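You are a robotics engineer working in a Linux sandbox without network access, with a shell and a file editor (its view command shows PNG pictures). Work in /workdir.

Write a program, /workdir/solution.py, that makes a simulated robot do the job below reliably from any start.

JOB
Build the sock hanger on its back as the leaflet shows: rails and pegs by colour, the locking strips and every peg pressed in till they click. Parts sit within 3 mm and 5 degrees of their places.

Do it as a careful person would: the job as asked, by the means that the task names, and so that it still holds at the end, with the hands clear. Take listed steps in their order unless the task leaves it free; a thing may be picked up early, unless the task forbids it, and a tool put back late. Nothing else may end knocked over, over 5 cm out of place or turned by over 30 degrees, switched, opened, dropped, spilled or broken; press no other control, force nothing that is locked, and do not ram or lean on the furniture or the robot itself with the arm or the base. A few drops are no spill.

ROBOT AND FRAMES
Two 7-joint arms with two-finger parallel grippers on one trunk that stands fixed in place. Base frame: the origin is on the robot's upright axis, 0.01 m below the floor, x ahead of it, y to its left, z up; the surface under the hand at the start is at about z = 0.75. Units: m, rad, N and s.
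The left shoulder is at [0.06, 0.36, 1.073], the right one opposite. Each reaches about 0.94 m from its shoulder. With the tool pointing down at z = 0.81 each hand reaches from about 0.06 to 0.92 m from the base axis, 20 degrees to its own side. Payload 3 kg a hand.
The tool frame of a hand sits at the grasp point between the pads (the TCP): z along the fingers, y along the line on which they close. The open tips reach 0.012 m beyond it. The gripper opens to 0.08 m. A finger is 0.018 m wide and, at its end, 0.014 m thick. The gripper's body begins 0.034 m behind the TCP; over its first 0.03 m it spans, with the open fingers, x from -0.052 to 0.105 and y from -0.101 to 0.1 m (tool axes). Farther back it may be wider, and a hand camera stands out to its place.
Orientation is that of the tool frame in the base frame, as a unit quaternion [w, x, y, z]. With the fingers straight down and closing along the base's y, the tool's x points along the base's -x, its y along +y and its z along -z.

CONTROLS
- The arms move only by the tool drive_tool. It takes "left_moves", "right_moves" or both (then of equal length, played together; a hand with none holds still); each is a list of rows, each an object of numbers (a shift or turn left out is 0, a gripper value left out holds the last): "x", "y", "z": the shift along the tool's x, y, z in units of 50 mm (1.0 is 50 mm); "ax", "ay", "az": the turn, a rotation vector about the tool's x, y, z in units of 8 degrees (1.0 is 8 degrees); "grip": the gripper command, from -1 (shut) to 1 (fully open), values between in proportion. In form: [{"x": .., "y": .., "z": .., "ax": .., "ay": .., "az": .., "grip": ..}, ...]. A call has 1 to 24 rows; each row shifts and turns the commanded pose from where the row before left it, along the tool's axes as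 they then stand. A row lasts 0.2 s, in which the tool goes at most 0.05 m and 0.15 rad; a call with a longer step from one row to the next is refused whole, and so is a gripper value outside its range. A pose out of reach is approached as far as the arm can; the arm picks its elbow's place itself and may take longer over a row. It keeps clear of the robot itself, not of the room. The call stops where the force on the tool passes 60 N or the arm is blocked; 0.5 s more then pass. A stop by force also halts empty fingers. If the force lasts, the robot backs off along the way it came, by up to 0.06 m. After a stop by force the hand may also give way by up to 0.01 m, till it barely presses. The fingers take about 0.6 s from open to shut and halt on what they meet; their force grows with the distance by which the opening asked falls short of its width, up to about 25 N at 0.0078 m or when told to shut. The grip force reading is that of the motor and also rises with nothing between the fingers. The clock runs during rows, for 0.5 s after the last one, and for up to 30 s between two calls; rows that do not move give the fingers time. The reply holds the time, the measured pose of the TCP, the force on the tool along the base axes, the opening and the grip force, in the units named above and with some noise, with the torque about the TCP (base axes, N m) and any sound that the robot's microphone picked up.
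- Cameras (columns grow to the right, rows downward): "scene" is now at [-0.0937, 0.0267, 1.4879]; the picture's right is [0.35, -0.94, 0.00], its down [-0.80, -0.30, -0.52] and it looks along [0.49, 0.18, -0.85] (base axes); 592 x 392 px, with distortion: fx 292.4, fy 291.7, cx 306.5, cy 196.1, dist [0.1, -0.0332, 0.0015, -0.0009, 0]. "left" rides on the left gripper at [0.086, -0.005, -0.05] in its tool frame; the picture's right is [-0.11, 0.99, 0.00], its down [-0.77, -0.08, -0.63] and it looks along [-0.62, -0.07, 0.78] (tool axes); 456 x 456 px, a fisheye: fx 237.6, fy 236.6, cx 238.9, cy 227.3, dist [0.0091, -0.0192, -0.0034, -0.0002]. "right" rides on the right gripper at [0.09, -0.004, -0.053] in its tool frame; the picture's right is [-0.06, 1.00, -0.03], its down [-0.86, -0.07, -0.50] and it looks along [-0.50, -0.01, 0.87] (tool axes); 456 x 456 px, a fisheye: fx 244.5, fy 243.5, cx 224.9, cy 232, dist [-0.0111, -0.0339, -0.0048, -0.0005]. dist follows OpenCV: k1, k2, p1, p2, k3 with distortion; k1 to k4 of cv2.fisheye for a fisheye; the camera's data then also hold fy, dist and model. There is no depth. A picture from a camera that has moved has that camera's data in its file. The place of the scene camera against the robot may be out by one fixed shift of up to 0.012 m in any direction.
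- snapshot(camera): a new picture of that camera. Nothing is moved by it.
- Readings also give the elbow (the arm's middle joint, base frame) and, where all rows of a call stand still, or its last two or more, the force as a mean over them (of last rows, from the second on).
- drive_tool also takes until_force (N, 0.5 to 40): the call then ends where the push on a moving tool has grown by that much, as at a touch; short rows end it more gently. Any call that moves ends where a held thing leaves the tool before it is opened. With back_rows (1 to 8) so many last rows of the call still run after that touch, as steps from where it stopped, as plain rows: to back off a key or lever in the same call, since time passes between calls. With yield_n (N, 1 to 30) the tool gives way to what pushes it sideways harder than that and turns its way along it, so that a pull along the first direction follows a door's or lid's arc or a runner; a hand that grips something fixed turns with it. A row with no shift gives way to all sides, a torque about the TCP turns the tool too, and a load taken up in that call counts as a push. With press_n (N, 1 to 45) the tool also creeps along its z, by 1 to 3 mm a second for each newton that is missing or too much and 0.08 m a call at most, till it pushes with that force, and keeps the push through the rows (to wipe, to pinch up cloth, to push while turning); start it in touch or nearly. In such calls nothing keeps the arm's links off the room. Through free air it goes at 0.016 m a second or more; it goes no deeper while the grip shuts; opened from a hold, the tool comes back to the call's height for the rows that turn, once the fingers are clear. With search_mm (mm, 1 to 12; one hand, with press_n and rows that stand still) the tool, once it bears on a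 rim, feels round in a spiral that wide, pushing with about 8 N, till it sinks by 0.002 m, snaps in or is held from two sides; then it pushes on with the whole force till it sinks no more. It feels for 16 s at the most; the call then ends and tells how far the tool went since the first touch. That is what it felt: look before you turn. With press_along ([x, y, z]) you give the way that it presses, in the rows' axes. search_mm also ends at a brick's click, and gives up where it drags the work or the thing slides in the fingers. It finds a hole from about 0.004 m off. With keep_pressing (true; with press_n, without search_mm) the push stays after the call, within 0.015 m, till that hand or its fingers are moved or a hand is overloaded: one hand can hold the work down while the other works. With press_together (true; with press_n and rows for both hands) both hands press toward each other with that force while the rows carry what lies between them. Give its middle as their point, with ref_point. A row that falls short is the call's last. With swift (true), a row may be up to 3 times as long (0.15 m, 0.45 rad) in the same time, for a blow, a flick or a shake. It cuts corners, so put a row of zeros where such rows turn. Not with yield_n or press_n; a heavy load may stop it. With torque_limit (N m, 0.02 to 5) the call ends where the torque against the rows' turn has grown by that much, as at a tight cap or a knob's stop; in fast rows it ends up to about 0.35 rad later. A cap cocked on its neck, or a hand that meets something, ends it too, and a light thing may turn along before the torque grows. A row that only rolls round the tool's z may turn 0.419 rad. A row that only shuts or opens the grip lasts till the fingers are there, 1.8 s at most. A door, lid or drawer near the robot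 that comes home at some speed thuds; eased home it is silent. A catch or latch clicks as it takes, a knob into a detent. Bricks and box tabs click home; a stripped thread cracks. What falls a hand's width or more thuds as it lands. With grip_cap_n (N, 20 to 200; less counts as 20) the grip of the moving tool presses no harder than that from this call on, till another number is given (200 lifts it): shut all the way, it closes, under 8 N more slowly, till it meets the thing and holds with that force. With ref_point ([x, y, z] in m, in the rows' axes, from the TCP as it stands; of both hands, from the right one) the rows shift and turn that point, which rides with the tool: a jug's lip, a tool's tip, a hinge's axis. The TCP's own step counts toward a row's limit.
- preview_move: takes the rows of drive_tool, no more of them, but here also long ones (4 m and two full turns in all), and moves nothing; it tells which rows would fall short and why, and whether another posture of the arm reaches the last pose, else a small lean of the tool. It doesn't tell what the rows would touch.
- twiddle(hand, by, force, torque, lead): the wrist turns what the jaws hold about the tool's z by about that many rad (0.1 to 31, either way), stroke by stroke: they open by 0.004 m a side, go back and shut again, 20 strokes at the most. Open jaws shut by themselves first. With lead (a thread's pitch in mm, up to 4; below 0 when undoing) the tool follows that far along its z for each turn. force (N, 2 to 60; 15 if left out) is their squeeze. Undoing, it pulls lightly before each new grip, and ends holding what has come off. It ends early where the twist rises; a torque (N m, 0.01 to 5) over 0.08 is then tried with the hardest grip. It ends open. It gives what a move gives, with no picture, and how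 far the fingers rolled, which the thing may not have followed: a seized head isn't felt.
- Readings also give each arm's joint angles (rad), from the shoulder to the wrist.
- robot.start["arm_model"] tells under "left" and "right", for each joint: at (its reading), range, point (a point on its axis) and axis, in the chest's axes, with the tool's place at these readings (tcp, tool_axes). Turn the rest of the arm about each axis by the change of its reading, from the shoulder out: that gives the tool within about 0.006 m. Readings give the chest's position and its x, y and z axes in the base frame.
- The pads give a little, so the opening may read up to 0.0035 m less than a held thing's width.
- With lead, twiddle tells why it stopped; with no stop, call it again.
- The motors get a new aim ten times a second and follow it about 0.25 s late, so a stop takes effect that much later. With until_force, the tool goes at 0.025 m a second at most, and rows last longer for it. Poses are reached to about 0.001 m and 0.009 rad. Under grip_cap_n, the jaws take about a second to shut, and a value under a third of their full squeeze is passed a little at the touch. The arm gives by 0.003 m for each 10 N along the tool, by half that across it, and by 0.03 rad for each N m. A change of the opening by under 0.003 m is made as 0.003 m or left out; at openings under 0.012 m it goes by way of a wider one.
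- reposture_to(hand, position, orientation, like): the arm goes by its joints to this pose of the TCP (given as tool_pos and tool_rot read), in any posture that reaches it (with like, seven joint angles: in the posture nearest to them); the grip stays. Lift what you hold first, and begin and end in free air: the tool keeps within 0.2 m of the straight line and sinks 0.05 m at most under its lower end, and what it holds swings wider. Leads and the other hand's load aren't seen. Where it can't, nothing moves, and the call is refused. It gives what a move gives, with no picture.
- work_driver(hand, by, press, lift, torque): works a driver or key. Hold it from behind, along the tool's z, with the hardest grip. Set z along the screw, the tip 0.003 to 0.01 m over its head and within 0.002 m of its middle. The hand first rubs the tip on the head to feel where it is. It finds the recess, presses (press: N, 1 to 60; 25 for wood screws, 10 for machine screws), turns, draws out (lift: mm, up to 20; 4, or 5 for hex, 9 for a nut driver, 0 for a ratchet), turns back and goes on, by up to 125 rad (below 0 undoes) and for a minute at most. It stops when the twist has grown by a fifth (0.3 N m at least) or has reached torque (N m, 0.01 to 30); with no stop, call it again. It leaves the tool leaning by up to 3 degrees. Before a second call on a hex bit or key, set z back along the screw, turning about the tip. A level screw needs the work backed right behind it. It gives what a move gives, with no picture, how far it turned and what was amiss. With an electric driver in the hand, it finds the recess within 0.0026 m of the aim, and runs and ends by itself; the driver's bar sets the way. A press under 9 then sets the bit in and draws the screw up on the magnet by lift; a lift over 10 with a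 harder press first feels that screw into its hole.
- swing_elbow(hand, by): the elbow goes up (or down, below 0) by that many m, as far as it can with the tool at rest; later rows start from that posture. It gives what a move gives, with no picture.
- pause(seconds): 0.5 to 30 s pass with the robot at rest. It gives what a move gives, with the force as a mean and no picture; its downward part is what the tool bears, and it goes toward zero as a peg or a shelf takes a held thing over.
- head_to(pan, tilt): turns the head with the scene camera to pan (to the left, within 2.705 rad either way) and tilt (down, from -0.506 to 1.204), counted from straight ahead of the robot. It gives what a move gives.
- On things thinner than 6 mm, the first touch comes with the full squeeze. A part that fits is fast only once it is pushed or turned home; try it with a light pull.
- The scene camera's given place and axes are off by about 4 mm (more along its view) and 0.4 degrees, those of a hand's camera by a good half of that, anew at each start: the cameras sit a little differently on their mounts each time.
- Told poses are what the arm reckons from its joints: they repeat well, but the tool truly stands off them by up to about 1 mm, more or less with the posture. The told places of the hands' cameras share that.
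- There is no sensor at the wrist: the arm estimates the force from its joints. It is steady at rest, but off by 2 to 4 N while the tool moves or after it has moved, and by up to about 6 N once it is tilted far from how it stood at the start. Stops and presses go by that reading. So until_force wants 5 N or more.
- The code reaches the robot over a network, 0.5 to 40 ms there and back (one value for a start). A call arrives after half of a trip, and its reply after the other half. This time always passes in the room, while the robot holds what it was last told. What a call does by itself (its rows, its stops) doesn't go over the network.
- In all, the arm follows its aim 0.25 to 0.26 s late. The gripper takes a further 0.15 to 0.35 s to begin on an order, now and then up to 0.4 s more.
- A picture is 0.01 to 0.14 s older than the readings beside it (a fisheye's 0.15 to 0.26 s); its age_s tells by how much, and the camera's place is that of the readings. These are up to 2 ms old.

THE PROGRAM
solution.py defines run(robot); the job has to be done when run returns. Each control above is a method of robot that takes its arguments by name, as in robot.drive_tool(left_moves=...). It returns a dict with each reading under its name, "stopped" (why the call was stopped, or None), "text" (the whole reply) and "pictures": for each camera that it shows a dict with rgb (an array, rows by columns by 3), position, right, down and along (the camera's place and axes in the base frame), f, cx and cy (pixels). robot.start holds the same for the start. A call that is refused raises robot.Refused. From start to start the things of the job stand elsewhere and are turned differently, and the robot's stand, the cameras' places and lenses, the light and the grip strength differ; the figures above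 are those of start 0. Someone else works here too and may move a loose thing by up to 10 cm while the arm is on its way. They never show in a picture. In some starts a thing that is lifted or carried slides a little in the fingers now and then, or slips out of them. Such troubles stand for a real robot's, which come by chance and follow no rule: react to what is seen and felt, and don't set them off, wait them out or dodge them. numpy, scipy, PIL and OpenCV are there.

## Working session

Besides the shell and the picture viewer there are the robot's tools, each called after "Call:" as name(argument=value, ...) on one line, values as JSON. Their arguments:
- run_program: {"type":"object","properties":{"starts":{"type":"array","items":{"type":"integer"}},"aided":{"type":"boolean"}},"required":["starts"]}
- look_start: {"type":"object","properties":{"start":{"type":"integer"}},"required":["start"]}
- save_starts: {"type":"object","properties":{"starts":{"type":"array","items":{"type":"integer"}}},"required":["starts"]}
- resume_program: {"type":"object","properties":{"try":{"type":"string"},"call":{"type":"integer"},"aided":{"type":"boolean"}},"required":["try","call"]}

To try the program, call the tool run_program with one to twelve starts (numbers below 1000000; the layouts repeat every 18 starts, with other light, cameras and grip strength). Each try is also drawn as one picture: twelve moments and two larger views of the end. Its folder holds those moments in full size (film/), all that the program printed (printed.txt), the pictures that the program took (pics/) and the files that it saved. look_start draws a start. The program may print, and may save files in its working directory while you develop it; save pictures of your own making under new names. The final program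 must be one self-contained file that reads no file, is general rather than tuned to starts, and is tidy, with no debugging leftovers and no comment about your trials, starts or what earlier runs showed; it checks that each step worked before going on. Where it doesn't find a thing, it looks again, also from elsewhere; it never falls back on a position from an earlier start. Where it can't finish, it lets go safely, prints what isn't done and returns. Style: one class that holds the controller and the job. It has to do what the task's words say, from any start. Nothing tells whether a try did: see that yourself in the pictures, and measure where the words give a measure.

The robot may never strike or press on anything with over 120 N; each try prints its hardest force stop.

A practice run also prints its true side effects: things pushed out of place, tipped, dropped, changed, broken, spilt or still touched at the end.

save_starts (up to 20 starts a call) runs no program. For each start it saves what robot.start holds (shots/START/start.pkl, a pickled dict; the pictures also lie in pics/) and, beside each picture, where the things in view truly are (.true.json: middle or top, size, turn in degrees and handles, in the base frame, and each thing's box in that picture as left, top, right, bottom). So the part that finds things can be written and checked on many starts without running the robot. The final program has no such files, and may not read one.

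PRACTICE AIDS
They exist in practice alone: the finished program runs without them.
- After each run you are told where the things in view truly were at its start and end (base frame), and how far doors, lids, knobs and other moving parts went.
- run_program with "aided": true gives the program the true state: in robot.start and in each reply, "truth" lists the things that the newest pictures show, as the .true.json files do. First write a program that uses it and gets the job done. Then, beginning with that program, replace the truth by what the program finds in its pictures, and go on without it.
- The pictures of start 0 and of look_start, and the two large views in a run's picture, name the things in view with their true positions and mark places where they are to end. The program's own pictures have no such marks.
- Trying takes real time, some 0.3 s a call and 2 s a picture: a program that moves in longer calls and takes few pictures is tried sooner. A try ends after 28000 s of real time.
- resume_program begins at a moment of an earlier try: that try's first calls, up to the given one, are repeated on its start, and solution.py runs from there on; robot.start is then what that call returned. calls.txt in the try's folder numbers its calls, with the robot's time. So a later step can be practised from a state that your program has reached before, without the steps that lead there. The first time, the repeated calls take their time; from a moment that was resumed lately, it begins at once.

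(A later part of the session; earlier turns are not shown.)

View /workdir/tmp/a.png

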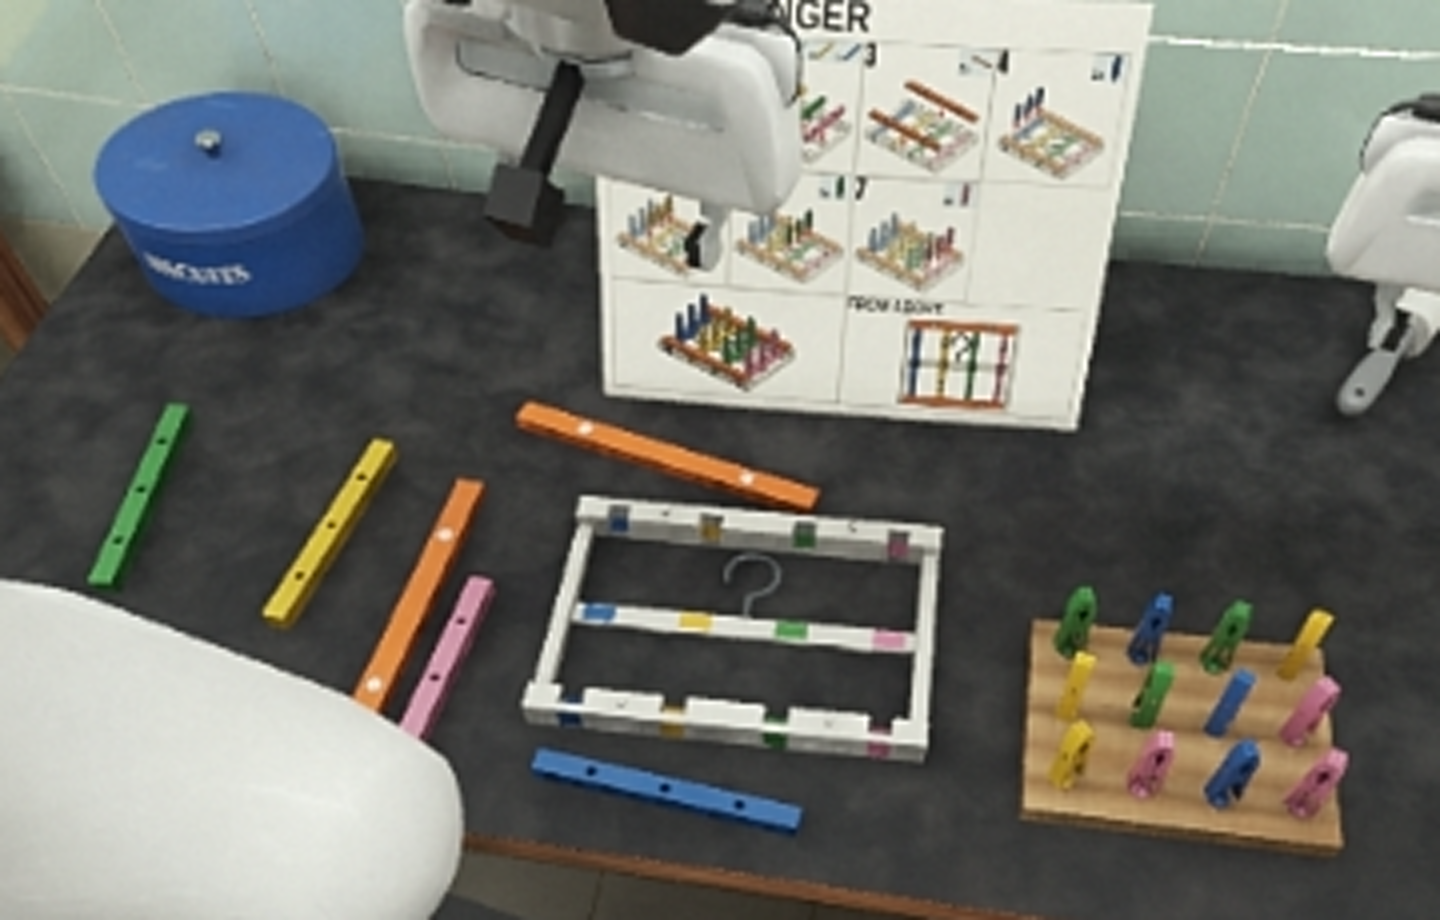

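View /workdir/tmp/scenes0.png

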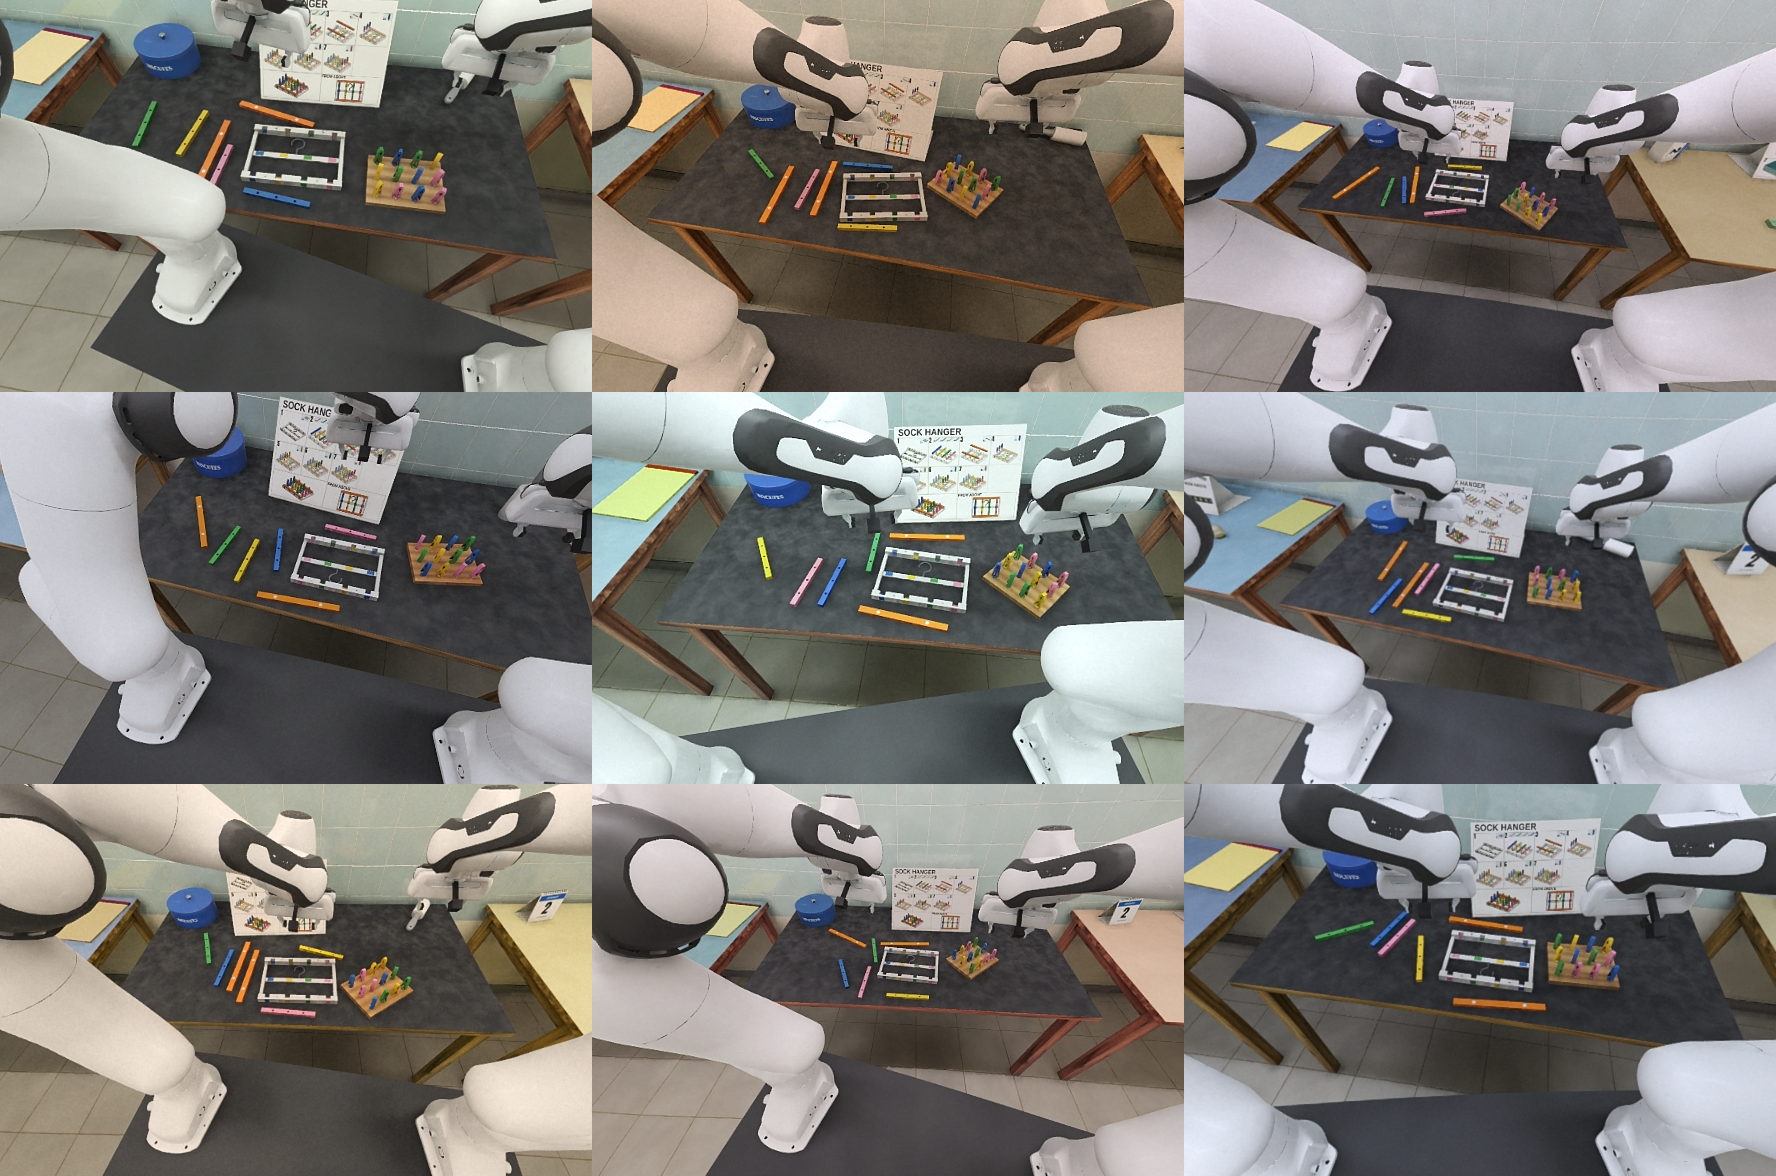

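View /workdir/tmp/scenes1.png

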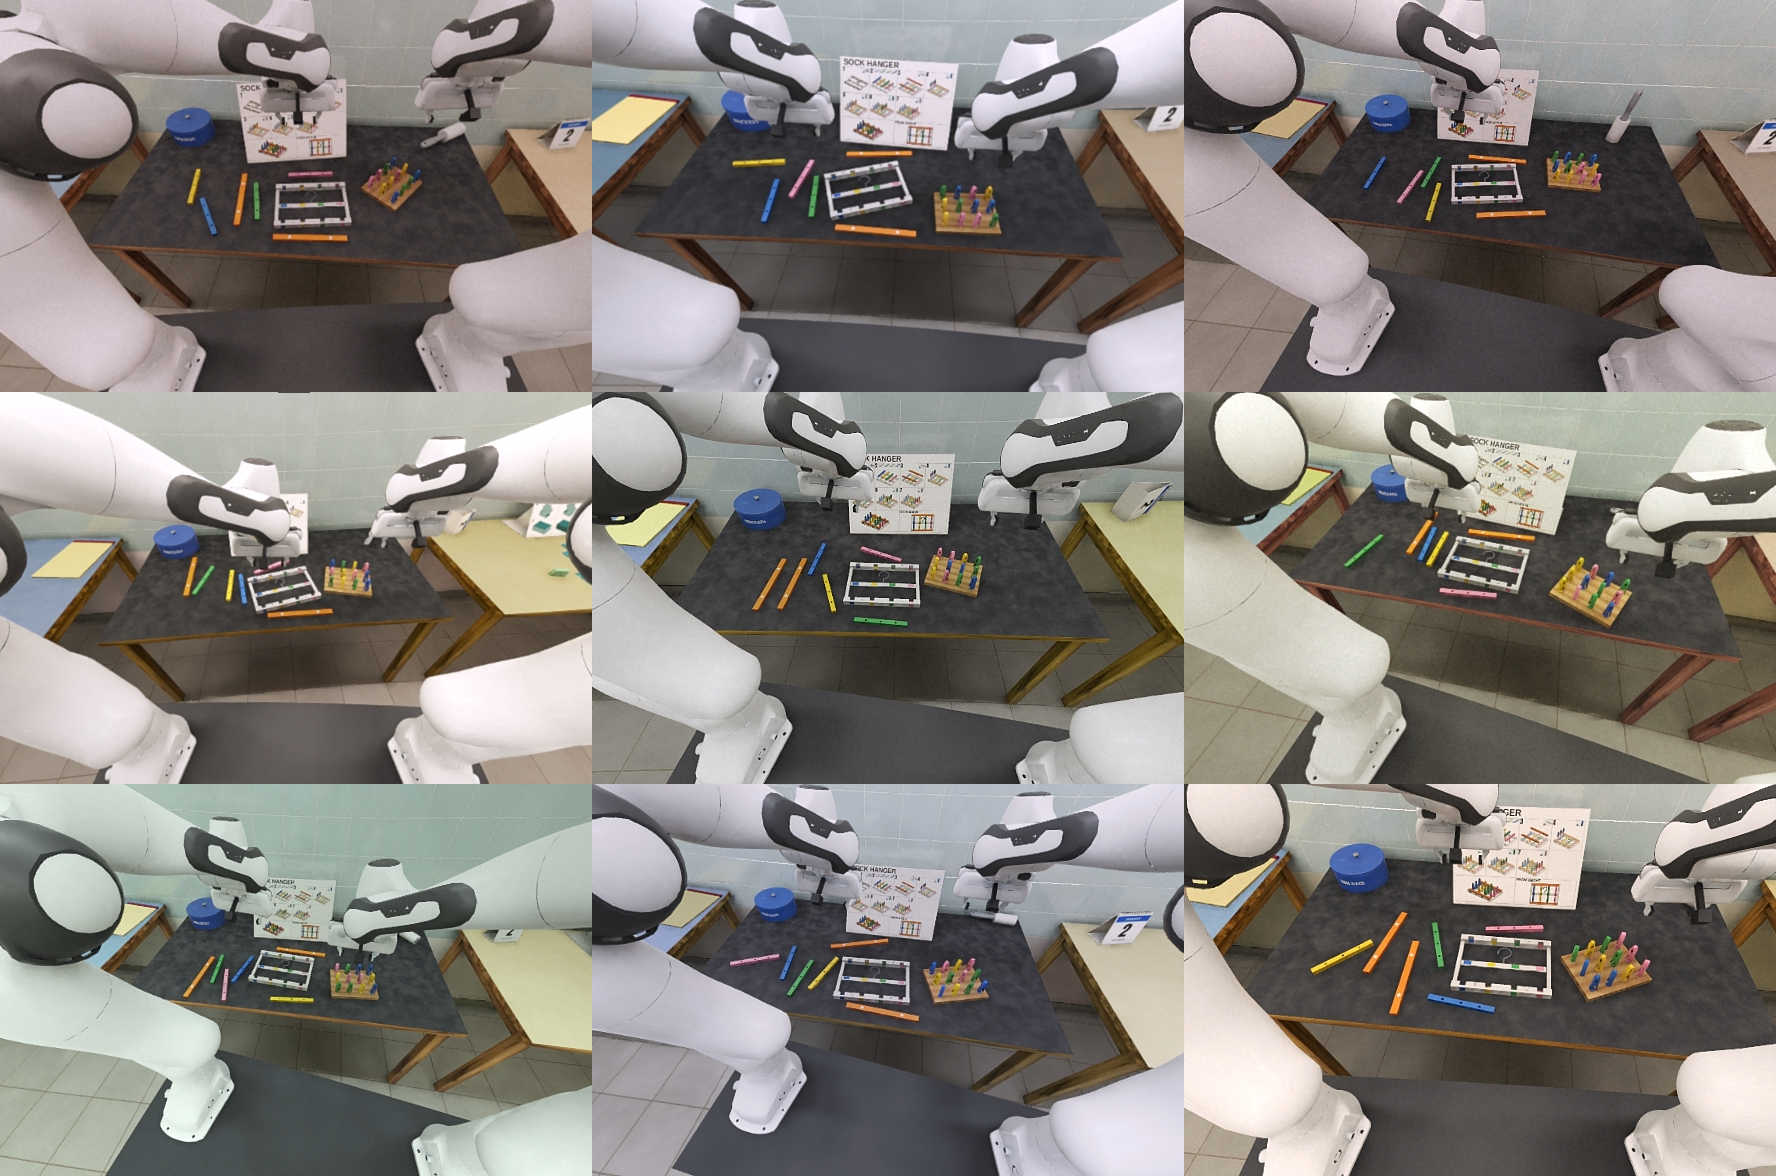

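```bash
cd /workdir; cat > tmp/truth.py <<'E'
import json,pickle,numpy as np
def truth(i):
    out={}
    for c in ('scene','left','right'):
        for t in json.load(open(f'/workdir/shots/{i}/pics/000_{c}.true.json'))['things']:
            out[(t['name'],tuple(t.get('centre',t.get('top'))))]=t
    return list(out.values())
if __name__=='__main__':
  for i in range(18):
    d=pickle.load(open(f'shots/{i}/start.pkl','rb'))
    T=truth(i)
    print(i,'L',d['left_tool_pos'],'R',d['right_tool_pos'],'head',d['head pan, tilt'], 'cam',d['pictures']['scene']['position'],d['pictures']['scene']['f'])
    P=np.array([t['centre'] for t in T if 'peg' in t['name']])
    for t in T:
        if 'peg' not in t['name']: print('    ',t['name'],t['centre'],t['size'],t['yaw'],t['tilt'],t['foot_top_z'])
    t=[t for t in T if 'peg' in t['name']][0]
    print('     pegs',len(P),P.min(0),P.max(0),t['size'],t['foot_top_z'])
E
python3 tmp/truth.py
```

```text
0 L [0.4492, 0.3315, 1.0773] R [0.6054, -0.1383, 1.0086] head [0.363, 1.023] cam [-0.0937  0.0267  1.4879] 292.4
     hanger frame [0.444, 0.271, 0.764] [0.299, 0.213, 0.031] -76.0 0 [0.749, 0.779]
     blue rail [0.283, 0.266, 0.757] [0.017, 0.198, 0.015] 6.0 0 [0.75, 0.764]
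     yellow rail [0.416, 0.62, 0.757] [0.017, 0.198, 0.015] -85.0 0 [0.75, 0.764]
     green rail [0.394, 0.782, 0.757] [0.017, 0.198, 0.015] 108.0 0 [0.75, 0.764]
     pink rail [0.311, 0.467, 0.757] [0.017, 0.198, 0.015] -82.0 0 [0.75, 0.764]
     pegs 11 [ 0.388 -0.155  0.795] [0.537 0.027 0.795] [0.015, 0.022, 0.076] [0.757, 0.833]
1 L [0.5371, 0.1871, 0.9995] R [0.5522, -0.2475, 1.0545] head [0.113, 0.864] cam [-0.0785  0.0097  1.5007] 296.9
     hanger frame [0.561, 0.07, 0.763] [0.272, 0.194, 0.028] -83.0 0 [0.749, 0.777]
     blue rail [0.7, 0.14, 0.756] [0.016, 0.181, 0.013] -1.0 0 [0.75, 0.763]
     yellow rail [0.43, 0.105, 0.756] [0.016, 0.181, 0.013] -176.0 0 [0.75, 0.763]
     green rail [0.667, 0.524, 0.756] [0.016, 0.181, 0.013] -46.0 0 [0.75, 0.763]
     pink rail [0.57, 0.326, 0.756] [0.016, 0.181, 0.013] -98.0 0 [0.75, 0.763]
     pegs 11 [ 0.539 -0.29   0.791] [ 0.714 -0.11   0.791] [0.014, 0.02, 0.069] [0.756, 0.825]
2 L [0.5105, 0.2118, 1.0416] R [0.5276, -0.2775, 1.0006] head [0.124, 0.827] cam [-0.0764  0.0109  1.5039] 212.0
     hanger frame [0.671, 0.154, 0.753] [0.283, 0.202, 0.029] 88.0 0 [0.739, 0.768]
     blue rail [0.62, 0.418, 0.747] [0.016, 0.188, 0.014] 109.0 0 [0.74, 0.754]
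     yellow rail [0.831, 0.146, 0.747] [0.016, 0.188, 0.014] 2.0 0 [0.74, 0.754]
     green rail [0.594, 0.489, 0.747] [0.016, 0.188, 0.014] -84.0 0 [0.74, 0.754]
     pink rail [0.504, 0.189, 0.747] [0.016, 0.188, 0.014] -166.0 0 [0.74, 0.754]
     pegs 11 [ 0.491 -0.245  0.783] [ 0.67  -0.09   0.783] [0.014, 0.021, 0.072] [0.747, 0.819]
3 L [0.6411, -0.0014, 1.0124] R [0.477, -0.4167, 0.9824] head [0.222, 1.012] cam [-0.09    0.0166  1.4887] 284.8
     hanger frame [0.477, 0.004, 0.754] [0.264, 0.188, 0.027] 88.0 0 [0.74, 0.767]
     blue rail [0.501, 0.206, 0.747] [0.015, 0.175, 0.013] -81.0 0 [0.741, 0.754]
     yellow rail [0.436, 0.292, 0.747] [0.015, 0.175, 0.013] -95.0 0 [0.741, 0.754]
     green rail [0.48, 0.38, 0.747] [0.015, 0.175, 0.013] -102.0 0 [0.741, 0.754]
     pink rail [0.625, -0.015, 0.747] [0.015, 0.175, 0.013] -7.0 0 [0.741, 0.754]
     pegs 11 [ 0.492 -0.378  0.781] [ 0.617 -0.23   0.781] [0.013, 0.02, 0.067] [0.747, 0.814]
4 L [0.4847, -0.0179, 1.014] R [0.4121, -0.4395, 0.9733] head [-0.14, 0.899] cam [-0.081  -0.0116  1.4978] 320.1
     hanger frame [0.512, -0.148, 0.747] [0.27, 0.193, 0.028] -109.0 0 [0.733, 0.761]
     blue rail [0.538, 0.12, 0.74] [0.015, 0.179, 0.013] -113.0 0 [0.734, 0.747]
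     yellow rail [0.663, 0.331, 0.74] [0.015, 0.179, 0.013] -74.0 0 [0.734, 0.747]
     green rail [0.646, -0.01, 0.74] [0.015, 0.179, 0.013] 75.0 0 [0.734, 0.747]
     pink rail [0.55, 0.195, 0.74] [0.015, 0.179, 0.013] 66.0 0 [0.734, 0.747]
     pegs 11 [ 0.365 -0.531  0.775] [ 0.544 -0.361  0.775] [0.014, 0.02, 0.069] [0.74, 0.809]
5 L [0.5026, 0.22, 1.0871] R [0.6051, -0.2588, 1.0004] head [0.134, 0.843] cam [-0.0775  0.0117  1.5025] 237.6
     hanger frame [0.538, 0.103, 0.763] [0.282, 0.202, 0.029] -98.0 0 [0.749, 0.778]
     blue rail [0.477, 0.45, 0.756] [0.016, 0.187, 0.014] -105.0 0 [0.749, 0.763]
     yellow rail [0.402, 0.266, 0.756] [0.016, 0.187, 0.014] -4.0 0 [0.749, 0.763]
     green rail [0.747, 0.138, 0.756] [0.016, 0.187, 0.014] 2.0 0 [0.749, 0.763]
     pink rail [0.591, 0.315, 0.756] [0.016, 0.187, 0.014] -103.0 0 [0.749, 0.763]
     pegs 11 [ 0.536 -0.294  0.792] [ 0.655 -0.137  0.792] [0.014, 0.021, 0.072] [0.757, 0.828]
6 L [0.5053, 0.1143, 1.0175] R [0.6119, -0.3013, 1.0384] head [0.14, 0.913] cam [-0.0819  0.0115  1.4965] 235.8
     hanger frame [0.491, 0.119, 0.764] [0.293, 0.209, 0.03] -84.0 0 [0.749, 0.779]
     blue rail [0.514, 0.431, 0.757] [0.017, 0.195, 0.014] -90.0 0 [0.75, 0.764]
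     yellow rail [0.653, 0.047, 0.757] [0.017, 0.195, 0.014] -12.0 0 [0.75, 0.764]
     green rail [0.61, 0.541, 0.757] [0.017, 0.195, 0.014] -65.0 0 [0.75, 0.764]
     pink rail [0.338, 0.134, 0.757] [0.017, 0.195, 0.014] 2.0 0 [0.75, 0.764]
     pegs 11 [ 0.392 -0.276  0.794] [ 0.582 -0.082  0.794] [0.015, 0.022, 0.074] [0.757, 0.831]
7 L [0.5285, 0.3474, 1.0888] R [0.5835, -0.1449, 1.0421] head [0.271, 0.833] cam [-0.0793  0.0235  1.5034] 222.5
     hanger frame [0.63, 0.185, 0.759] [0.263, 0.188, 0.027] -83.0 0 [0.745, 0.772]
     blue rail [0.502, 0.457, 0.753] [0.015, 0.175, 0.013] -55.0 0 [0.746, 0.759]
     yellow rail [0.452, 0.148, 0.753] [0.015, 0.175, 0.013] 11.0 0 [0.746, 0.759]
     green rail [0.68, 0.374, 0.753] [0.015, 0.175, 0.013] -66.0 0 [0.746, 0.759]
     pink rail [0.481, 0.347, 0.753] [0.015, 0.175, 0.013] -82.0 0 [0.746, 0.759]
     pegs 11 [ 0.645 -0.175  0.786] [ 0.82  -0.007  0.786] [0.013, 0.02, 0.067] [0.753, 0.819]
8 L [0.4797, 0.0719, 1.0381] R [0.3991, -0.3308, 1.0493] head [-0.044, 0.883] cam [-0.0792 -0.0037  1.4991] 315.8
     hanger frame [0.572, -0.08, 0.753] [0.278, 0.199, 0.029] 78.0 0 [0.738, 0.767]
     blue rail [0.724, 0.249, 0.746] [0.016, 0.185, 0.014] -120.0 0 [0.739, 0.753]
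     yellow rail [0.589, 0.139, 0.746] [0.016, 0.185, 0.014] -88.0 0 [0.739, 0.753]
     green rail [0.716, 0.392, 0.746] [0.016, 0.185, 0.014] -157.0 0 [0.739, 0.753]
     pink rail [0.684, 0.218, 0.746] [0.016, 0.185, 0.014] -120.0 0 [0.739, 0.753]
     pegs 11 [ 0.475 -0.443  0.781] [ 0.606 -0.279  0.781] [0.014, 0.021, 0.071] [0.746, 0.817]
9 L [0.5871, 0.0165, 1.0667] R [0.5613, -0.4012, 1.0769] head [-0.042, 0.883] cam [-0.0792 -0.0036  1.499 ] 260.7
     hanger frame [0.519, -0.018, 0.761] [0.265, 0.189, 0.027] -90.0 0 [0.748, 0.775]
     blue rail [0.484, 0.348, 0.755] [0.015, 0.176, 0.013] 116.0 0 [0.748, 0.761]
     yellow rail [0.63, 0.428, 0.755] [0.015, 0.176, 0.013] 93.0 0 [0.748, 0.761]
     green rail [0.546, 0.185, 0.755] [0.015, 0.176, 0.013] 97.0 0 [0.748, 0.761]
     pink rail [0.674, -0.019, 0.755] [0.015, 0.176, 0.013] -180.0 0 [0.748, 0.761]
     pegs 11 [ 0.51  -0.418  0.789] [ 0.683 -0.243  0.789] [0.013, 0.02, 0.067] [0.755, 0.822]
10 L [0.5538, 0.3035, 1.0109] R [0.5252, -0.2044, 0.9788] head [0.079, 0.859] cam [-0.0779  0.0067  1.5012] 295.2
     hanger frame [0.597, 0.147, 0.745] [0.266, 0.19, 0.027] -71.0 0 [0.732, 0.759]
     blue rail [0.527, 0.452, 0.739] [0.015, 0.176, 0.013] -84.0 0 [0.732, 0.745]
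     yellow rail [0.695, 0.55, 0.739] [0.015, 0.176, 0.013] -171.0 0 [0.732, 0.745]
     green rail [0.554, 0.318, 0.739] [0.015, 0.176, 0.013] 98.0 0 [0.732, 0.745]
     pink rail [0.632, 0.379, 0.739] [0.015, 0.176, 0.013] -99.0 0 [0.732, 0.745]
     pegs 11 [ 0.462 -0.252  0.773] [ 0.571 -0.106  0.773] [0.013, 0.02, 0.067] [0.739, 0.806]
11 L [0.5524, 0.1663, 1.0484] R [0.4368, -0.7485, 0.9736] head [0.201, 0.894] cam [-0.0815  0.0168  1.4982] 249.7
     hanger frame [0.578, 0.101, 0.746] [0.268, 0.192, 0.028] -76.0 0 [0.732, 0.76]
     blue rail [0.542, 0.551, 0.739] [0.015, 0.178, 0.013] 90.0 0 [0.733, 0.746]
     yellow rail [0.448, 0.275, 0.739] [0.015, 0.178, 0.013] -87.0 0 [0.733, 0.746]
     green rail [0.593, 0.33, 0.739] [0.015, 0.178, 0.013] -96.0 0 [0.733, 0.746]
     pink rail [0.501, 0.385, 0.739] [0.015, 0.178, 0.013] 80.0 0 [0.733, 0.746]
     pegs 11 [ 0.64  -0.308  0.774] [ 0.753 -0.161  0.774] [0.013, 0.02, 0.068] [0.74, 0.808]
12 L [0.4789, 0.0793, 1.051] R [0.5521, -0.3487, 1.0719] head [0.009, 0.812] cam [-7.4800e-02  8.0000e-04  1.5054e+00] 222.6
     hanger frame [0.658, 0.047, 0.757] [0.297, 0.212, 0.031] -71.0 0 [0.742, 0.773]
     blue rail [0.655, 0.238, 0.75] [0.017, 0.197, 0.014] -75.0 0 [0.743, 0.757]
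     yellow rail [0.68, 0.299, 0.75] [0.017, 0.197, 0.014] 96.0 0 [0.743, 0.757]
     green rail [0.711, 0.43, 0.75] [0.017, 0.197, 0.014] 79.0 0 [0.743, 0.757]
     pink rail [0.817, 0.111, 0.75] [0.017, 0.197, 0.014] 32.0 0 [0.743, 0.757]
     pegs 11 [ 0.642 -0.34   0.788] [ 0.78  -0.175  0.788] [0.015, 0.022, 0.075] [0.75, 0.826]
13 L [0.5958, 0.2467, 1.0298] R [0.5389, -0.2264, 1.065] head [0.145, 0.883] cam [-0.08    0.0123  1.4991] 273.5
     hanger frame [0.566, 0.119, 0.743] [0.263, 0.188, 0.027] -84.0 0 [0.73, 0.757]
     blue rail [0.658, 0.395, 0.737] [0.015, 0.175, 0.013] 89.0 0 [0.731, 0.743]
     yellow rail [0.499, 0.303, 0.737] [0.015, 0.175, 0.013] 117.0 0 [0.731, 0.743]
     green rail [0.402, 0.101, 0.737] [0.015, 0.175, 0.013] 2.0 0 [0.731, 0.743]
     pink rail [0.718, 0.153, 0.737] [0.015, 0.175, 0.013] 164.0 0 [0.731, 0.743]
     pegs 11 [ 0.584 -0.214  0.771] [ 0.712 -0.056  0.771] [0.013, 0.02, 0.067] [0.737, 0.804]
14 L [0.5402, 0.3307, 1.0118] R [0.4813, -0.1845, 1.0289] head [0.311, 0.852] cam [-0.0814  0.0266  1.5017] 289.8
     hanger frame [0.631, 0.245, 0.761] [0.284, 0.203, 0.029] -89.0 0 [0.747, 0.776]
     blue rail [0.669, 0.488, 0.754] [0.016, 0.189, 0.014] -83.0 0 [0.748, 0.761]
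     yellow rail [0.655, 0.439, 0.754] [0.016, 0.189, 0.014] -88.0 0 [0.748, 0.761]
     green rail [0.563, 0.692, 0.754] [0.016, 0.189, 0.014] -100.0 0 [0.748, 0.761]
     pink rail [0.48, 0.257, 0.754] [0.016, 0.189, 0.014] 10.0 0 [0.748, 0.761]
     pegs 11 [ 0.516 -0.215  0.791] [ 0.676 -0.032  0.791] [0.014, 0.021, 0.072] [0.755, 0.827]
15 L [0.514, 0.358, 1.0659] R [0.4838, -0.038, 1.015] head [0.251, 0.855] cam [-0.0802  0.0216  1.5015] 216.3
     hanger frame [0.599, 0.264, 0.751] [0.275, 0.197, 0.028] -88.0 0 [0.737, 0.765]
     blue rail [0.555, 0.451, 0.744] [0.016, 0.183, 0.013] 82.0 0 [0.738, 0.751]
     yellow rail [0.437, 0.174, 0.744] [0.016, 0.183, 0.013] 12.0 0 [0.738, 0.751]
     green rail [0.527, 0.569, 0.744] [0.016, 0.183, 0.013] 102.0 0 [0.738, 0.751]
     pink rail [0.445, 0.489, 0.744] [0.016, 0.183, 0.013] -68.0 0 [0.738, 0.751]
     pegs 11 [ 0.525 -0.153  0.779] [0.66  0.013 0.779] [0.014, 0.021, 0.07] [0.745, 0.814]
16 L [0.5209, 0.3134, 1.0684] R [0.6366, -0.1577, 1.0546] head [0.25, 0.883] cam [-0.0817  0.021   1.4992] 227.1
     hanger frame [0.484, 0.161, 0.762] [0.292, 0.209, 0.03] -81.0 0 [0.747, 0.777]
     blue rail [0.484, 0.542, 0.755] [0.017, 0.194, 0.014] -79.0 0 [0.748, 0.762]
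     yellow rail [0.468, 0.372, 0.755] [0.017, 0.194, 0.014] -104.0 0 [0.748, 0.762]
     green rail [0.42, 0.454, 0.755] [0.017, 0.194, 0.014] -93.0 0 [0.748, 0.762]
     pink rail [0.458, 0.685, 0.755] [0.017, 0.194, 0.014] -151.0 0 [0.748, 0.762]
     pegs 11 [ 0.466 -0.252  0.792] [ 0.631 -0.063  0.792] [0.015, 0.022, 0.074] [0.755, 0.829]
17 L [0.6169, 0.112, 1.0285] R [0.4936, -0.3716, 0.9925] head [0.061, 0.913] cam [-0.0813  0.005   1.4965] 319.6
     hanger frame [0.508, -0.003, 0.756] [0.279, 0.199, 0.029] -93.0 0 [0.741, 0.77]
     blue rail [0.368, 0.108, 0.749] [0.016, 0.185, 0.014] -10.0 0 [0.742, 0.756]
     yellow rail [0.512, 0.476, 0.749] [0.016, 0.185, 0.014] -138.0 0 [0.742, 0.756]
     green rail [0.578, 0.204, 0.749] [0.016, 0.185, 0.014] -75.0 0 [0.742, 0.756]
     pink rail [0.659, -0.034, 0.749] [0.016, 0.185, 0.014] 5.0 0 [0.742, 0.756]
     pegs 11 [ 0.43  -0.387  0.785] [ 0.589 -0.207  0.785] [0.014, 0.021, 0.071] [0.749, 0.82]
```

```bash
cd /workdir; python3 -c "
import pickle,numpy as np
from scipy.spatial.transform import Rotation as R
np.set_printoptions(precision=3,suppress=True,linewidth=200)
for i in range(18):
    d=pickle.load(open(f'shots/{i}/start.pkl','rb'))
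    for h in ('left','right'):
        p=d['pictures'][h]; q=d[h+'_tool_rot']; M=R.from_quat(q[1:]+q[:1]).as_matrix()
        print(i,h[0],M.T@(p['position']-d[h+'_tool_pos']),M.T@p['along'],M.T@p['right'],p['f'],p['cx'],p['cy'],p['model'],p['rgb'].shape[:2],q)
"
```

```text
0 l [ 0.086 -0.004 -0.05 ] [-0.622 -0.07   0.779] [-0.109  0.994  0.003] 237.6 238.9 227.3 fisheye (456, 456) [0.0, 0.001, 1.0, 0.0]
0 r [ 0.09  -0.005 -0.053] [-0.501 -0.004  0.865] [-0.061  0.998 -0.03 ] 244.5 224.9 232.0 fisheye (456, 456) [0.0, 0.0, 1.0, 0.0]
1 l [ 0.092 -0.005 -0.052] [-0.553  0.014  0.833] [-0.032  0.999 -0.038] 230.7 229.5 224.9 fisheye (456, 456) [0.0, -0.001, 1.0, 0.0]
1 r [ 0.083  0.005 -0.05 ] [-0.59  -0.02   0.807] [-0.036  0.999 -0.002] 252.9 230.8 221.2 fisheye (456, 456) [0.0, -0.001, 1.0, -0.001]
2 l [ 0.087 -0.002 -0.05 ] [-0.626  0.003  0.78 ] [0.032 0.999 0.022] 252.6 226.5 221.1 fisheye (456, 456) [-0.001, 0.001, 1.0, 0.0]
2 r [ 0.082 -0.004 -0.049] [-0.602 -0.02   0.798] [-0.024  1.     0.007] 246.2 231.3 231.1 fisheye (456, 456) [0.0, 0.0, 1.0, 0.0]
3 l [ 0.092  0.002 -0.052] [-0.581 -0.045  0.812] [0.031 0.997 0.077] 249.2 226.0 234.2 fisheye (456, 456) [0.0, 0.0, 1.0, 0.0]
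3 r [ 0.091  0.001 -0.053] [-0.52  -0.054  0.853] [-0.059  0.998  0.026] 223.3 230.3 228.9 fisheye (456, 456) [0.0, -0.001, 1.0, 0.0]
4 l [ 0.086  0.002 -0.048] [-0.597  0.008  0.803] [-0.038  0.999 -0.038] 254.5 235.7 226.4 fisheye (456, 456) [0.001, 0.002, 1.0, 0.001]
4 r [ 0.09  -0.001 -0.054] [-0.5    0.016  0.866] [-0.072  0.996 -0.06 ] 248.5 234.2 225.1 fisheye (456, 456) [0.001, -0.002, 1.0, -0.002]
5 l [ 0.09   0.003 -0.052] [-0.607  0.016  0.794] [0.038 0.999 0.009] 258.0 235.0 241.7 fisheye (456, 456) [0.0, 0.0, 1.0, 0.0]
5 r [ 0.09  -0.005 -0.053] [-0.561 -0.027  0.828] [0.056 0.996 0.071] 265.0 234.5 227.6 fisheye (456, 456) [0.0, 0.0, 1.0, 0.0]
6 l [ 0.087 -0.005 -0.052] [-0.526  0.009  0.851] [-0.037  0.999 -0.033] 235.8 237.1 232.9 fisheye (456, 456) [0.0, 0.0, 1.0, 0.0]
6 r [ 0.089 -0.004 -0.054] [-0.589  0.023  0.808] [-0.035  0.998 -0.054] 253.5 219.9 222.7 fisheye (456, 456) [0.0, 0.0, 1.0, 0.0]
7 l [ 0.087  0.002 -0.048] [-0.492  0.019  0.871] [0.068 0.998 0.017] 242.6 229.3 229.8 fisheye (456, 456) [0.0, 0.0, 1.0, 0.0]
7 r [ 0.088  0.005 -0.055] [-0.576  0.024  0.817] [-0.054  0.996 -0.067] 233.6 236.3 229.7 fisheye (456, 456) [0.0, 0.0, 1.0, 0.0]
8 l [ 0.085  0.004 -0.051] [-0.598  0.016  0.802] [-0.047  0.997 -0.055] 243.5 217.2 214.3 fisheye (456, 456) [0.0, -0.001, 1.0, 0.0]
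8 r [ 0.092 -0.004 -0.052] [-0.501  0.002  0.866] [-0.066  0.997 -0.041] 254.4 224.9 221.4 fisheye (456, 456) [0.0, 0.0, 1.0, 0.0]
9 l [ 0.086 -0.    -0.048] [-0.487  0.034  0.873] [0.082 0.997 0.007] 236.4 227.1 220.5 fisheye (456, 456) [0.0, 0.0, 1.0, 0.0]
9 r [ 0.089  0.002 -0.051] [-0.622 -0.015  0.783] [-0.087  0.995 -0.051] 249.3 228.4 223.3 fisheye (456, 456) [0.001, 0.001, 1.0, 0.0]
10 l [ 0.087  0.006 -0.047] [-0.576 -0.059  0.815] [-0.081  0.997  0.015] 242.8 228.8 232.3 fisheye (456, 456) [0.0, -0.001, 1.0, 0.0]
10 r [ 0.09   0.004 -0.054] [-0.529 -0.03   0.848] [0.012 0.999 0.043] 245.8 234.8 236.0 fisheye (456, 456) [0.0, 0.0, 1.0, 0.0]
11 l [ 0.089  0.005 -0.05 ] [-0.528  0.008  0.849] [0.061 0.998 0.029] 255.7 225.4 227.9 fisheye (456, 456) [0.001, -0.001, 1.0, 0.0]
11 r [ 0.091 -0.    -0.05 ] [-0.615  0.032  0.788] [ 0.024  1.    -0.022] 230.0 232.3 227.2 fisheye (456, 456) [0.0, 0.0, 1.0, 0.0]
12 l [ 0.083  0.004 -0.048] [-0.602 -0.028  0.798] [-0.085  0.996 -0.029] 237.1 224.1 223.5 fisheye (456, 456) [0.0, 0.0, 1.0, 0.0]
12 r [ 0.087 -0.002 -0.049] [-0.601  0.038  0.798] [-0.015  0.998 -0.059] 249.4 226.9 217.7 fisheye (456, 456) [0.0, -0.001, 1.0, 0.0]
13 l [ 0.084 -0.001 -0.048] [-0.5   -0.026  0.866] [0.066 0.996 0.068] 251.0 228.7 219.2 fisheye (456, 456) [0.0, -0.001, 1.0, -0.001]
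13 r [ 0.089 -0.001 -0.052] [-0.611 -0.034  0.791] [0.035 0.997 0.07 ] 240.6 234.7 219.2 fisheye (456, 456) [0.0, 0.0, 1.0, 0.0]
14 l [ 0.091  0.005 -0.053] [-0.557  0.058  0.828] [-0.002  0.998 -0.071] 250.7 228.1 238.7 fisheye (456, 456) [0.0, 0.0, 1.0, 0.0]
14 r [ 0.091  0.001 -0.054] [-0.601 -0.027  0.799] [-0.066  0.998 -0.016] 239.1 219.4 226.7 fisheye (456, 456) [0.0, 0.0, 1.0, 0.0]
15 l [ 0.085  0.007 -0.051] [-0.498  0.012  0.867] [-0.018  1.    -0.024] 246.3 232.0 236.9 fisheye (456, 456) [0.0, 0.0, 1.0, 0.0]
15 r [ 0.084 -0.002 -0.051] [-0.524  0.02   0.851] [0.077 0.997 0.023] 257.7 235.8 235.6 fisheye (456, 456) [-0.001, 0.001, 1.0, 0.0]
16 l [ 0.084 -0.001 -0.049] [-0.538 -0.009  0.843] [-0.011  1.     0.004] 253.0 241.7 214.3 fisheye (456, 456) [0.0, -0.001, 1.0, 0.0]
16 r [ 0.094  0.003 -0.054] [-0.495  0.048  0.868] [-0.037  0.996 -0.077] 234.6 224.6 232.4 fisheye (456, 456) [-0.001, 0.0, 1.0, 0.0]
17 l [ 0.089  0.002 -0.047] [-0.62   0.016  0.785] [-0.009  1.    -0.027] 246.5 236.2 227.0 fisheye (456, 456) [0.0, 0.0, 1.0, 0.0]
17 r [ 0.089  0.003 -0.055] [-0.519 -0.035  0.854] [0.023 0.998 0.055] 234.6 223.5 228.5 fisheye (456, 456) [0.0, 0.0, 1.0, 0.0]
```

```bash
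cd /workdir; mkdir -p dev; cat > dev/base.py <<'E'
import pickle
import numpy as np
import cv2
from scipy.spatial.transform import Rotation as Rot


class Cam:
    def __init__(s, p):
        s.rgb = p.get('rgb')
        s.p = np.array(p['position'], float)
        M = np.array([p['right'], p['down'], p['along']], float).T
        u, _, v = np.linalg.svd(M)
        s.R = u @ v
        s.f = np.array([p['f'], p.get('fy', p['f'])], float)
        s.c = np.array([p['cx'], p['cy']], float)
        s.k = np.array(p.get('dist', [0] * 5), float)
        s.fish = p.get('model') == 'fisheye'

    def project(s, P):
        q = (np.asarray(P, float) - s.p) @ s.R
        k = s.k
        if s.fish:
            r = np.hypot(q[..., 0], q[..., 1]) + 1e-12
            t = np.arctan2(r, q[..., 2])
            t2 = t * t
            d = t * (1 + t2 * (k[0] + t2 * (k[1] + t2 * (k[2] + t2 * k[3]))))
            return q[..., :2] * (d / r)[..., None] * s.f + s.c
        x, y = q[..., 0] / q[..., 2], q[..., 1] / q[..., 2]
        r2 = x * x + y * y
        g = 1 + r2 * (k[0] + r2 * (k[1] + r2 * k[4]))
        return np.stack([x * g + 2 * k[2] * x * y + k[3] * (r2 + 2 * x * x), y * g + k[2] * (r2 + 2 * y * y) + 2 * k[3] * x * y], -1) * s.f + s.c

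    def rays(s, uv):
        m = (np.asarray(uv, float) - s.c) / s.f
        k = s.k
        if s.fish:
            d = np.hypot(m[..., 0], m[..., 1]) + 1e-12
            t = d.copy()
            for _ in range(12):
                t2 = t * t
                t = d / (1 + t2 * (k[0] + t2 * (k[1] + t2 * (k[2] + t2 * k[3]))))
            q = np.concatenate([m * (np.sin(t) / d)[..., None], np.cos(t)[..., None]], -1)
        else:
            n = cv2.undistortPoints(m.reshape(-1, 1, 2), np.eye(3), k).reshape(m.shape)
            q = np.concatenate([n, np.ones(n.shape[:-1] + (1,))], -1)
            q /= np.linalg.norm(q, axis=-1, keepdims=True)
        return q @ s.R.T

    def on_plane(s, uv, z):
        d = s.rays(uv)
        return s.p + d * ((z - s.p[2]) / d[..., 2])[..., None]


def down(yaw=0.0, pitch=0.0, roll=0.0):
    return Rot.from_euler('z', yaw).as_matrix() @ np.diag([-1.0, 1, -1]) @ Rot.from_euler('yx', [pitch, roll]).as_matrix()


class Base:
    def __init__(s, robot):
        s.robot = robot
        s.last = robot.start
        s.n = 0
        s.log = []

    def pose(s, h):
        q = s.last[h + '_tool_rot']
        return np.array(s.last[h + '_tool_pos'], float), Rot.from_quat([q[1], q[2], q[3], q[0]]).as_matrix()

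    def rows(s, p0, R0, p1, R1, step=0.045, turn=0.14):
        rv = Rot.from_matrix(R0.T @ R1).as_rotvec()
        n = max(1, int(np.ceil(max(np.linalg.norm(p1 - p0) / step, np.linalg.norm(rv) / turn))))
        out = []
        R = R0
        for i in range(n):
            d = R.T @ (p1 - p0) / n / 0.05
            a = np.degrees(rv / n) / 8
            out.append(dict(x=d[0], y=d[1], z=d[2], ax=a[0], ay=a[1], az=a[2]))
            R = R @ Rot.from_rotvec(rv / n).as_matrix()
        return [{k: float(v) for k, v in r.items()} for r in out]

    def drive(s, h, rows, **kw):
        for i in range(0, len(rows), 24):
            s.last = s.robot.drive_tool(**{h + '_moves': rows[i:i + 24]}, **kw)
            if s.last['stopped']:
                break
        return s.last

    def go(s, h, p, R=None, step=0.045, **kw):
        p0, R0 = s.pose(h)
        R = R0 if R is None else R
        r = s.drive(h, s.rows(p0, R0, np.array(p, float), R, step), **kw)
        p1, R1 = s.pose(h)
        print('go', h, np.round(p, 4), 'err', np.round((p1 - p) * 1000, 1), np.round(np.degrees(Rot.from_matrix(R1 @ R.T).as_rotvec()), 2), 'F', r[h + '_wrist_force'], 't', r['time'], r['stopped'], list(r['pictures']))
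        return r

    def snap(s, c, tag=''):
        r = s.robot.snapshot(camera=c)
        s.log.append((tag, c, r))
        return Cam(r['pictures'][c])

    def save(s):
        pickle.dump(s.log, open('log.pkl', 'wb'))
E
python3 -c "
import sys; sys.path.insert(0,'dev')
from base import *
d=pickle.load(open('shots/0/start.pkl','rb'))
c=Cam(d['pictures']['scene'])
print(c.on_plane([[261.3,98.7],[379.5,107.5]],0.75))
print(c.on_plane([[110+585/4,428/4],[110+746/4,479/4],[110+445/4,534/4],[110+374/4,684/4]],0.765))
c=Cam(d['pictures']['left'])
print(c.on_plane([[335,215]],0.75))
print(c.p,c.rays([[170,388],[371,362]]))
"
```

```text
[[0.660941   0.48981393 0.75      ]
 [0.76845839 0.07452874 0.75      ]]
[[0.60074393 0.47893144 0.765     ]
 [0.59432048 0.32426533 0.765     ]
 [0.44609993 0.53122189 0.765     ]
 [0.29235637 0.50550982 0.765     ]]
[[0.65309513 0.49317266 0.75      ]]
[0.3631 0.3275 1.1269] [[ 0.9105813  -0.3686225  -0.18697367]
 [ 0.88693371  0.40357265 -0.22467248]]
```

```bash
cd /workdir; cat > dev/ex1.py <<'E'

def run(robot):
    s = Base(robot)
    print(robot.start.get('truth'))
    h = 'left'
    c = Cam(robot.start['pictures'][h]); p, R = s.pose(h)
    off = R.T @ (c.p - p); ax = R.T @ c.R[:, 2]
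    def look(target, dist, yaw, pitch, tag):
        R = down(yaw, -pitch)
        cam = np.array(target) - dist * (R @ ax)
        r = s.go(h, cam - R @ off, R)
        s.snap(h, tag)
        return r
    A = np.array([0.657, 0.49, 0.75]); B = np.array([0.768, 0.075, 0.75]); U = np.array([0.085, 0.022, 0.28])
    r = look(A + .5 * (B - A) + .5 * U, 0.27, 0.26, 0.55, 'leaf')
    print(r['text'])
    for u, v in [(.125, .72), (.375, .72), (.625, .72), (.875, .72), (.625, .45), (.375, .45), (.125, .45)]:
        look(A + u * (B - A) + v * U, 0.145, 0.26, 0.55, 'leaf')
    for u, v in [(.25, .2), (.75, .2)]:
        look(A + u * (B - A) + v * U, 0.15, 0.26, 0.35, 'leaf')
    s.go(h, [0.5, 0.27, 0.95], down(0.24))
    look([0.444, 0.271, 0.764], 0.22, 0.24, -0.5, 'frame')
    look([0.444, 0.271, 0.764], 0.2, 0.24, 0, 'frame')
    look([0.35, 0.31, 0.77], 0.12, 0.24, 0, 'frame')
    look([0.52, 0.36, 0.77], 0.12, 0.24, 0, 'frame')
    look([0.45, 0.53, 0.77], 0.12, 0.24, 0, 'strip')
    look([0.45, 0.53, 0.76], 0.12, 1.6, 0.3, 'strip')
    look([0.416, 0.62, 0.76], 0.12, 1.6, 0.0, 'rail')
    s.go(h, [0.45, 0.5, 1.0], down(0))
    h = 'right'
    c = Cam(robot.start['pictures'][h]); p, R = s.pose(h)
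    off = R.T @ (c.p - p); ax = R.T @ c.R[:, 2]
    look([0.46, -0.06, 0.8], 0.2, 0.24, -0.5, 'pegs')
    look([0.46, -0.06, 0.8], 0.16, 0.24, 0, 'pegs')
    look([0.4, -0.08, 0.8], 0.13, 0.24, 0.4, 'pegs')
    s.snap('scene')
    s.save()
E
cat dev/base.py dev/ex1.py > solution.py
```

```text
(no output)
```

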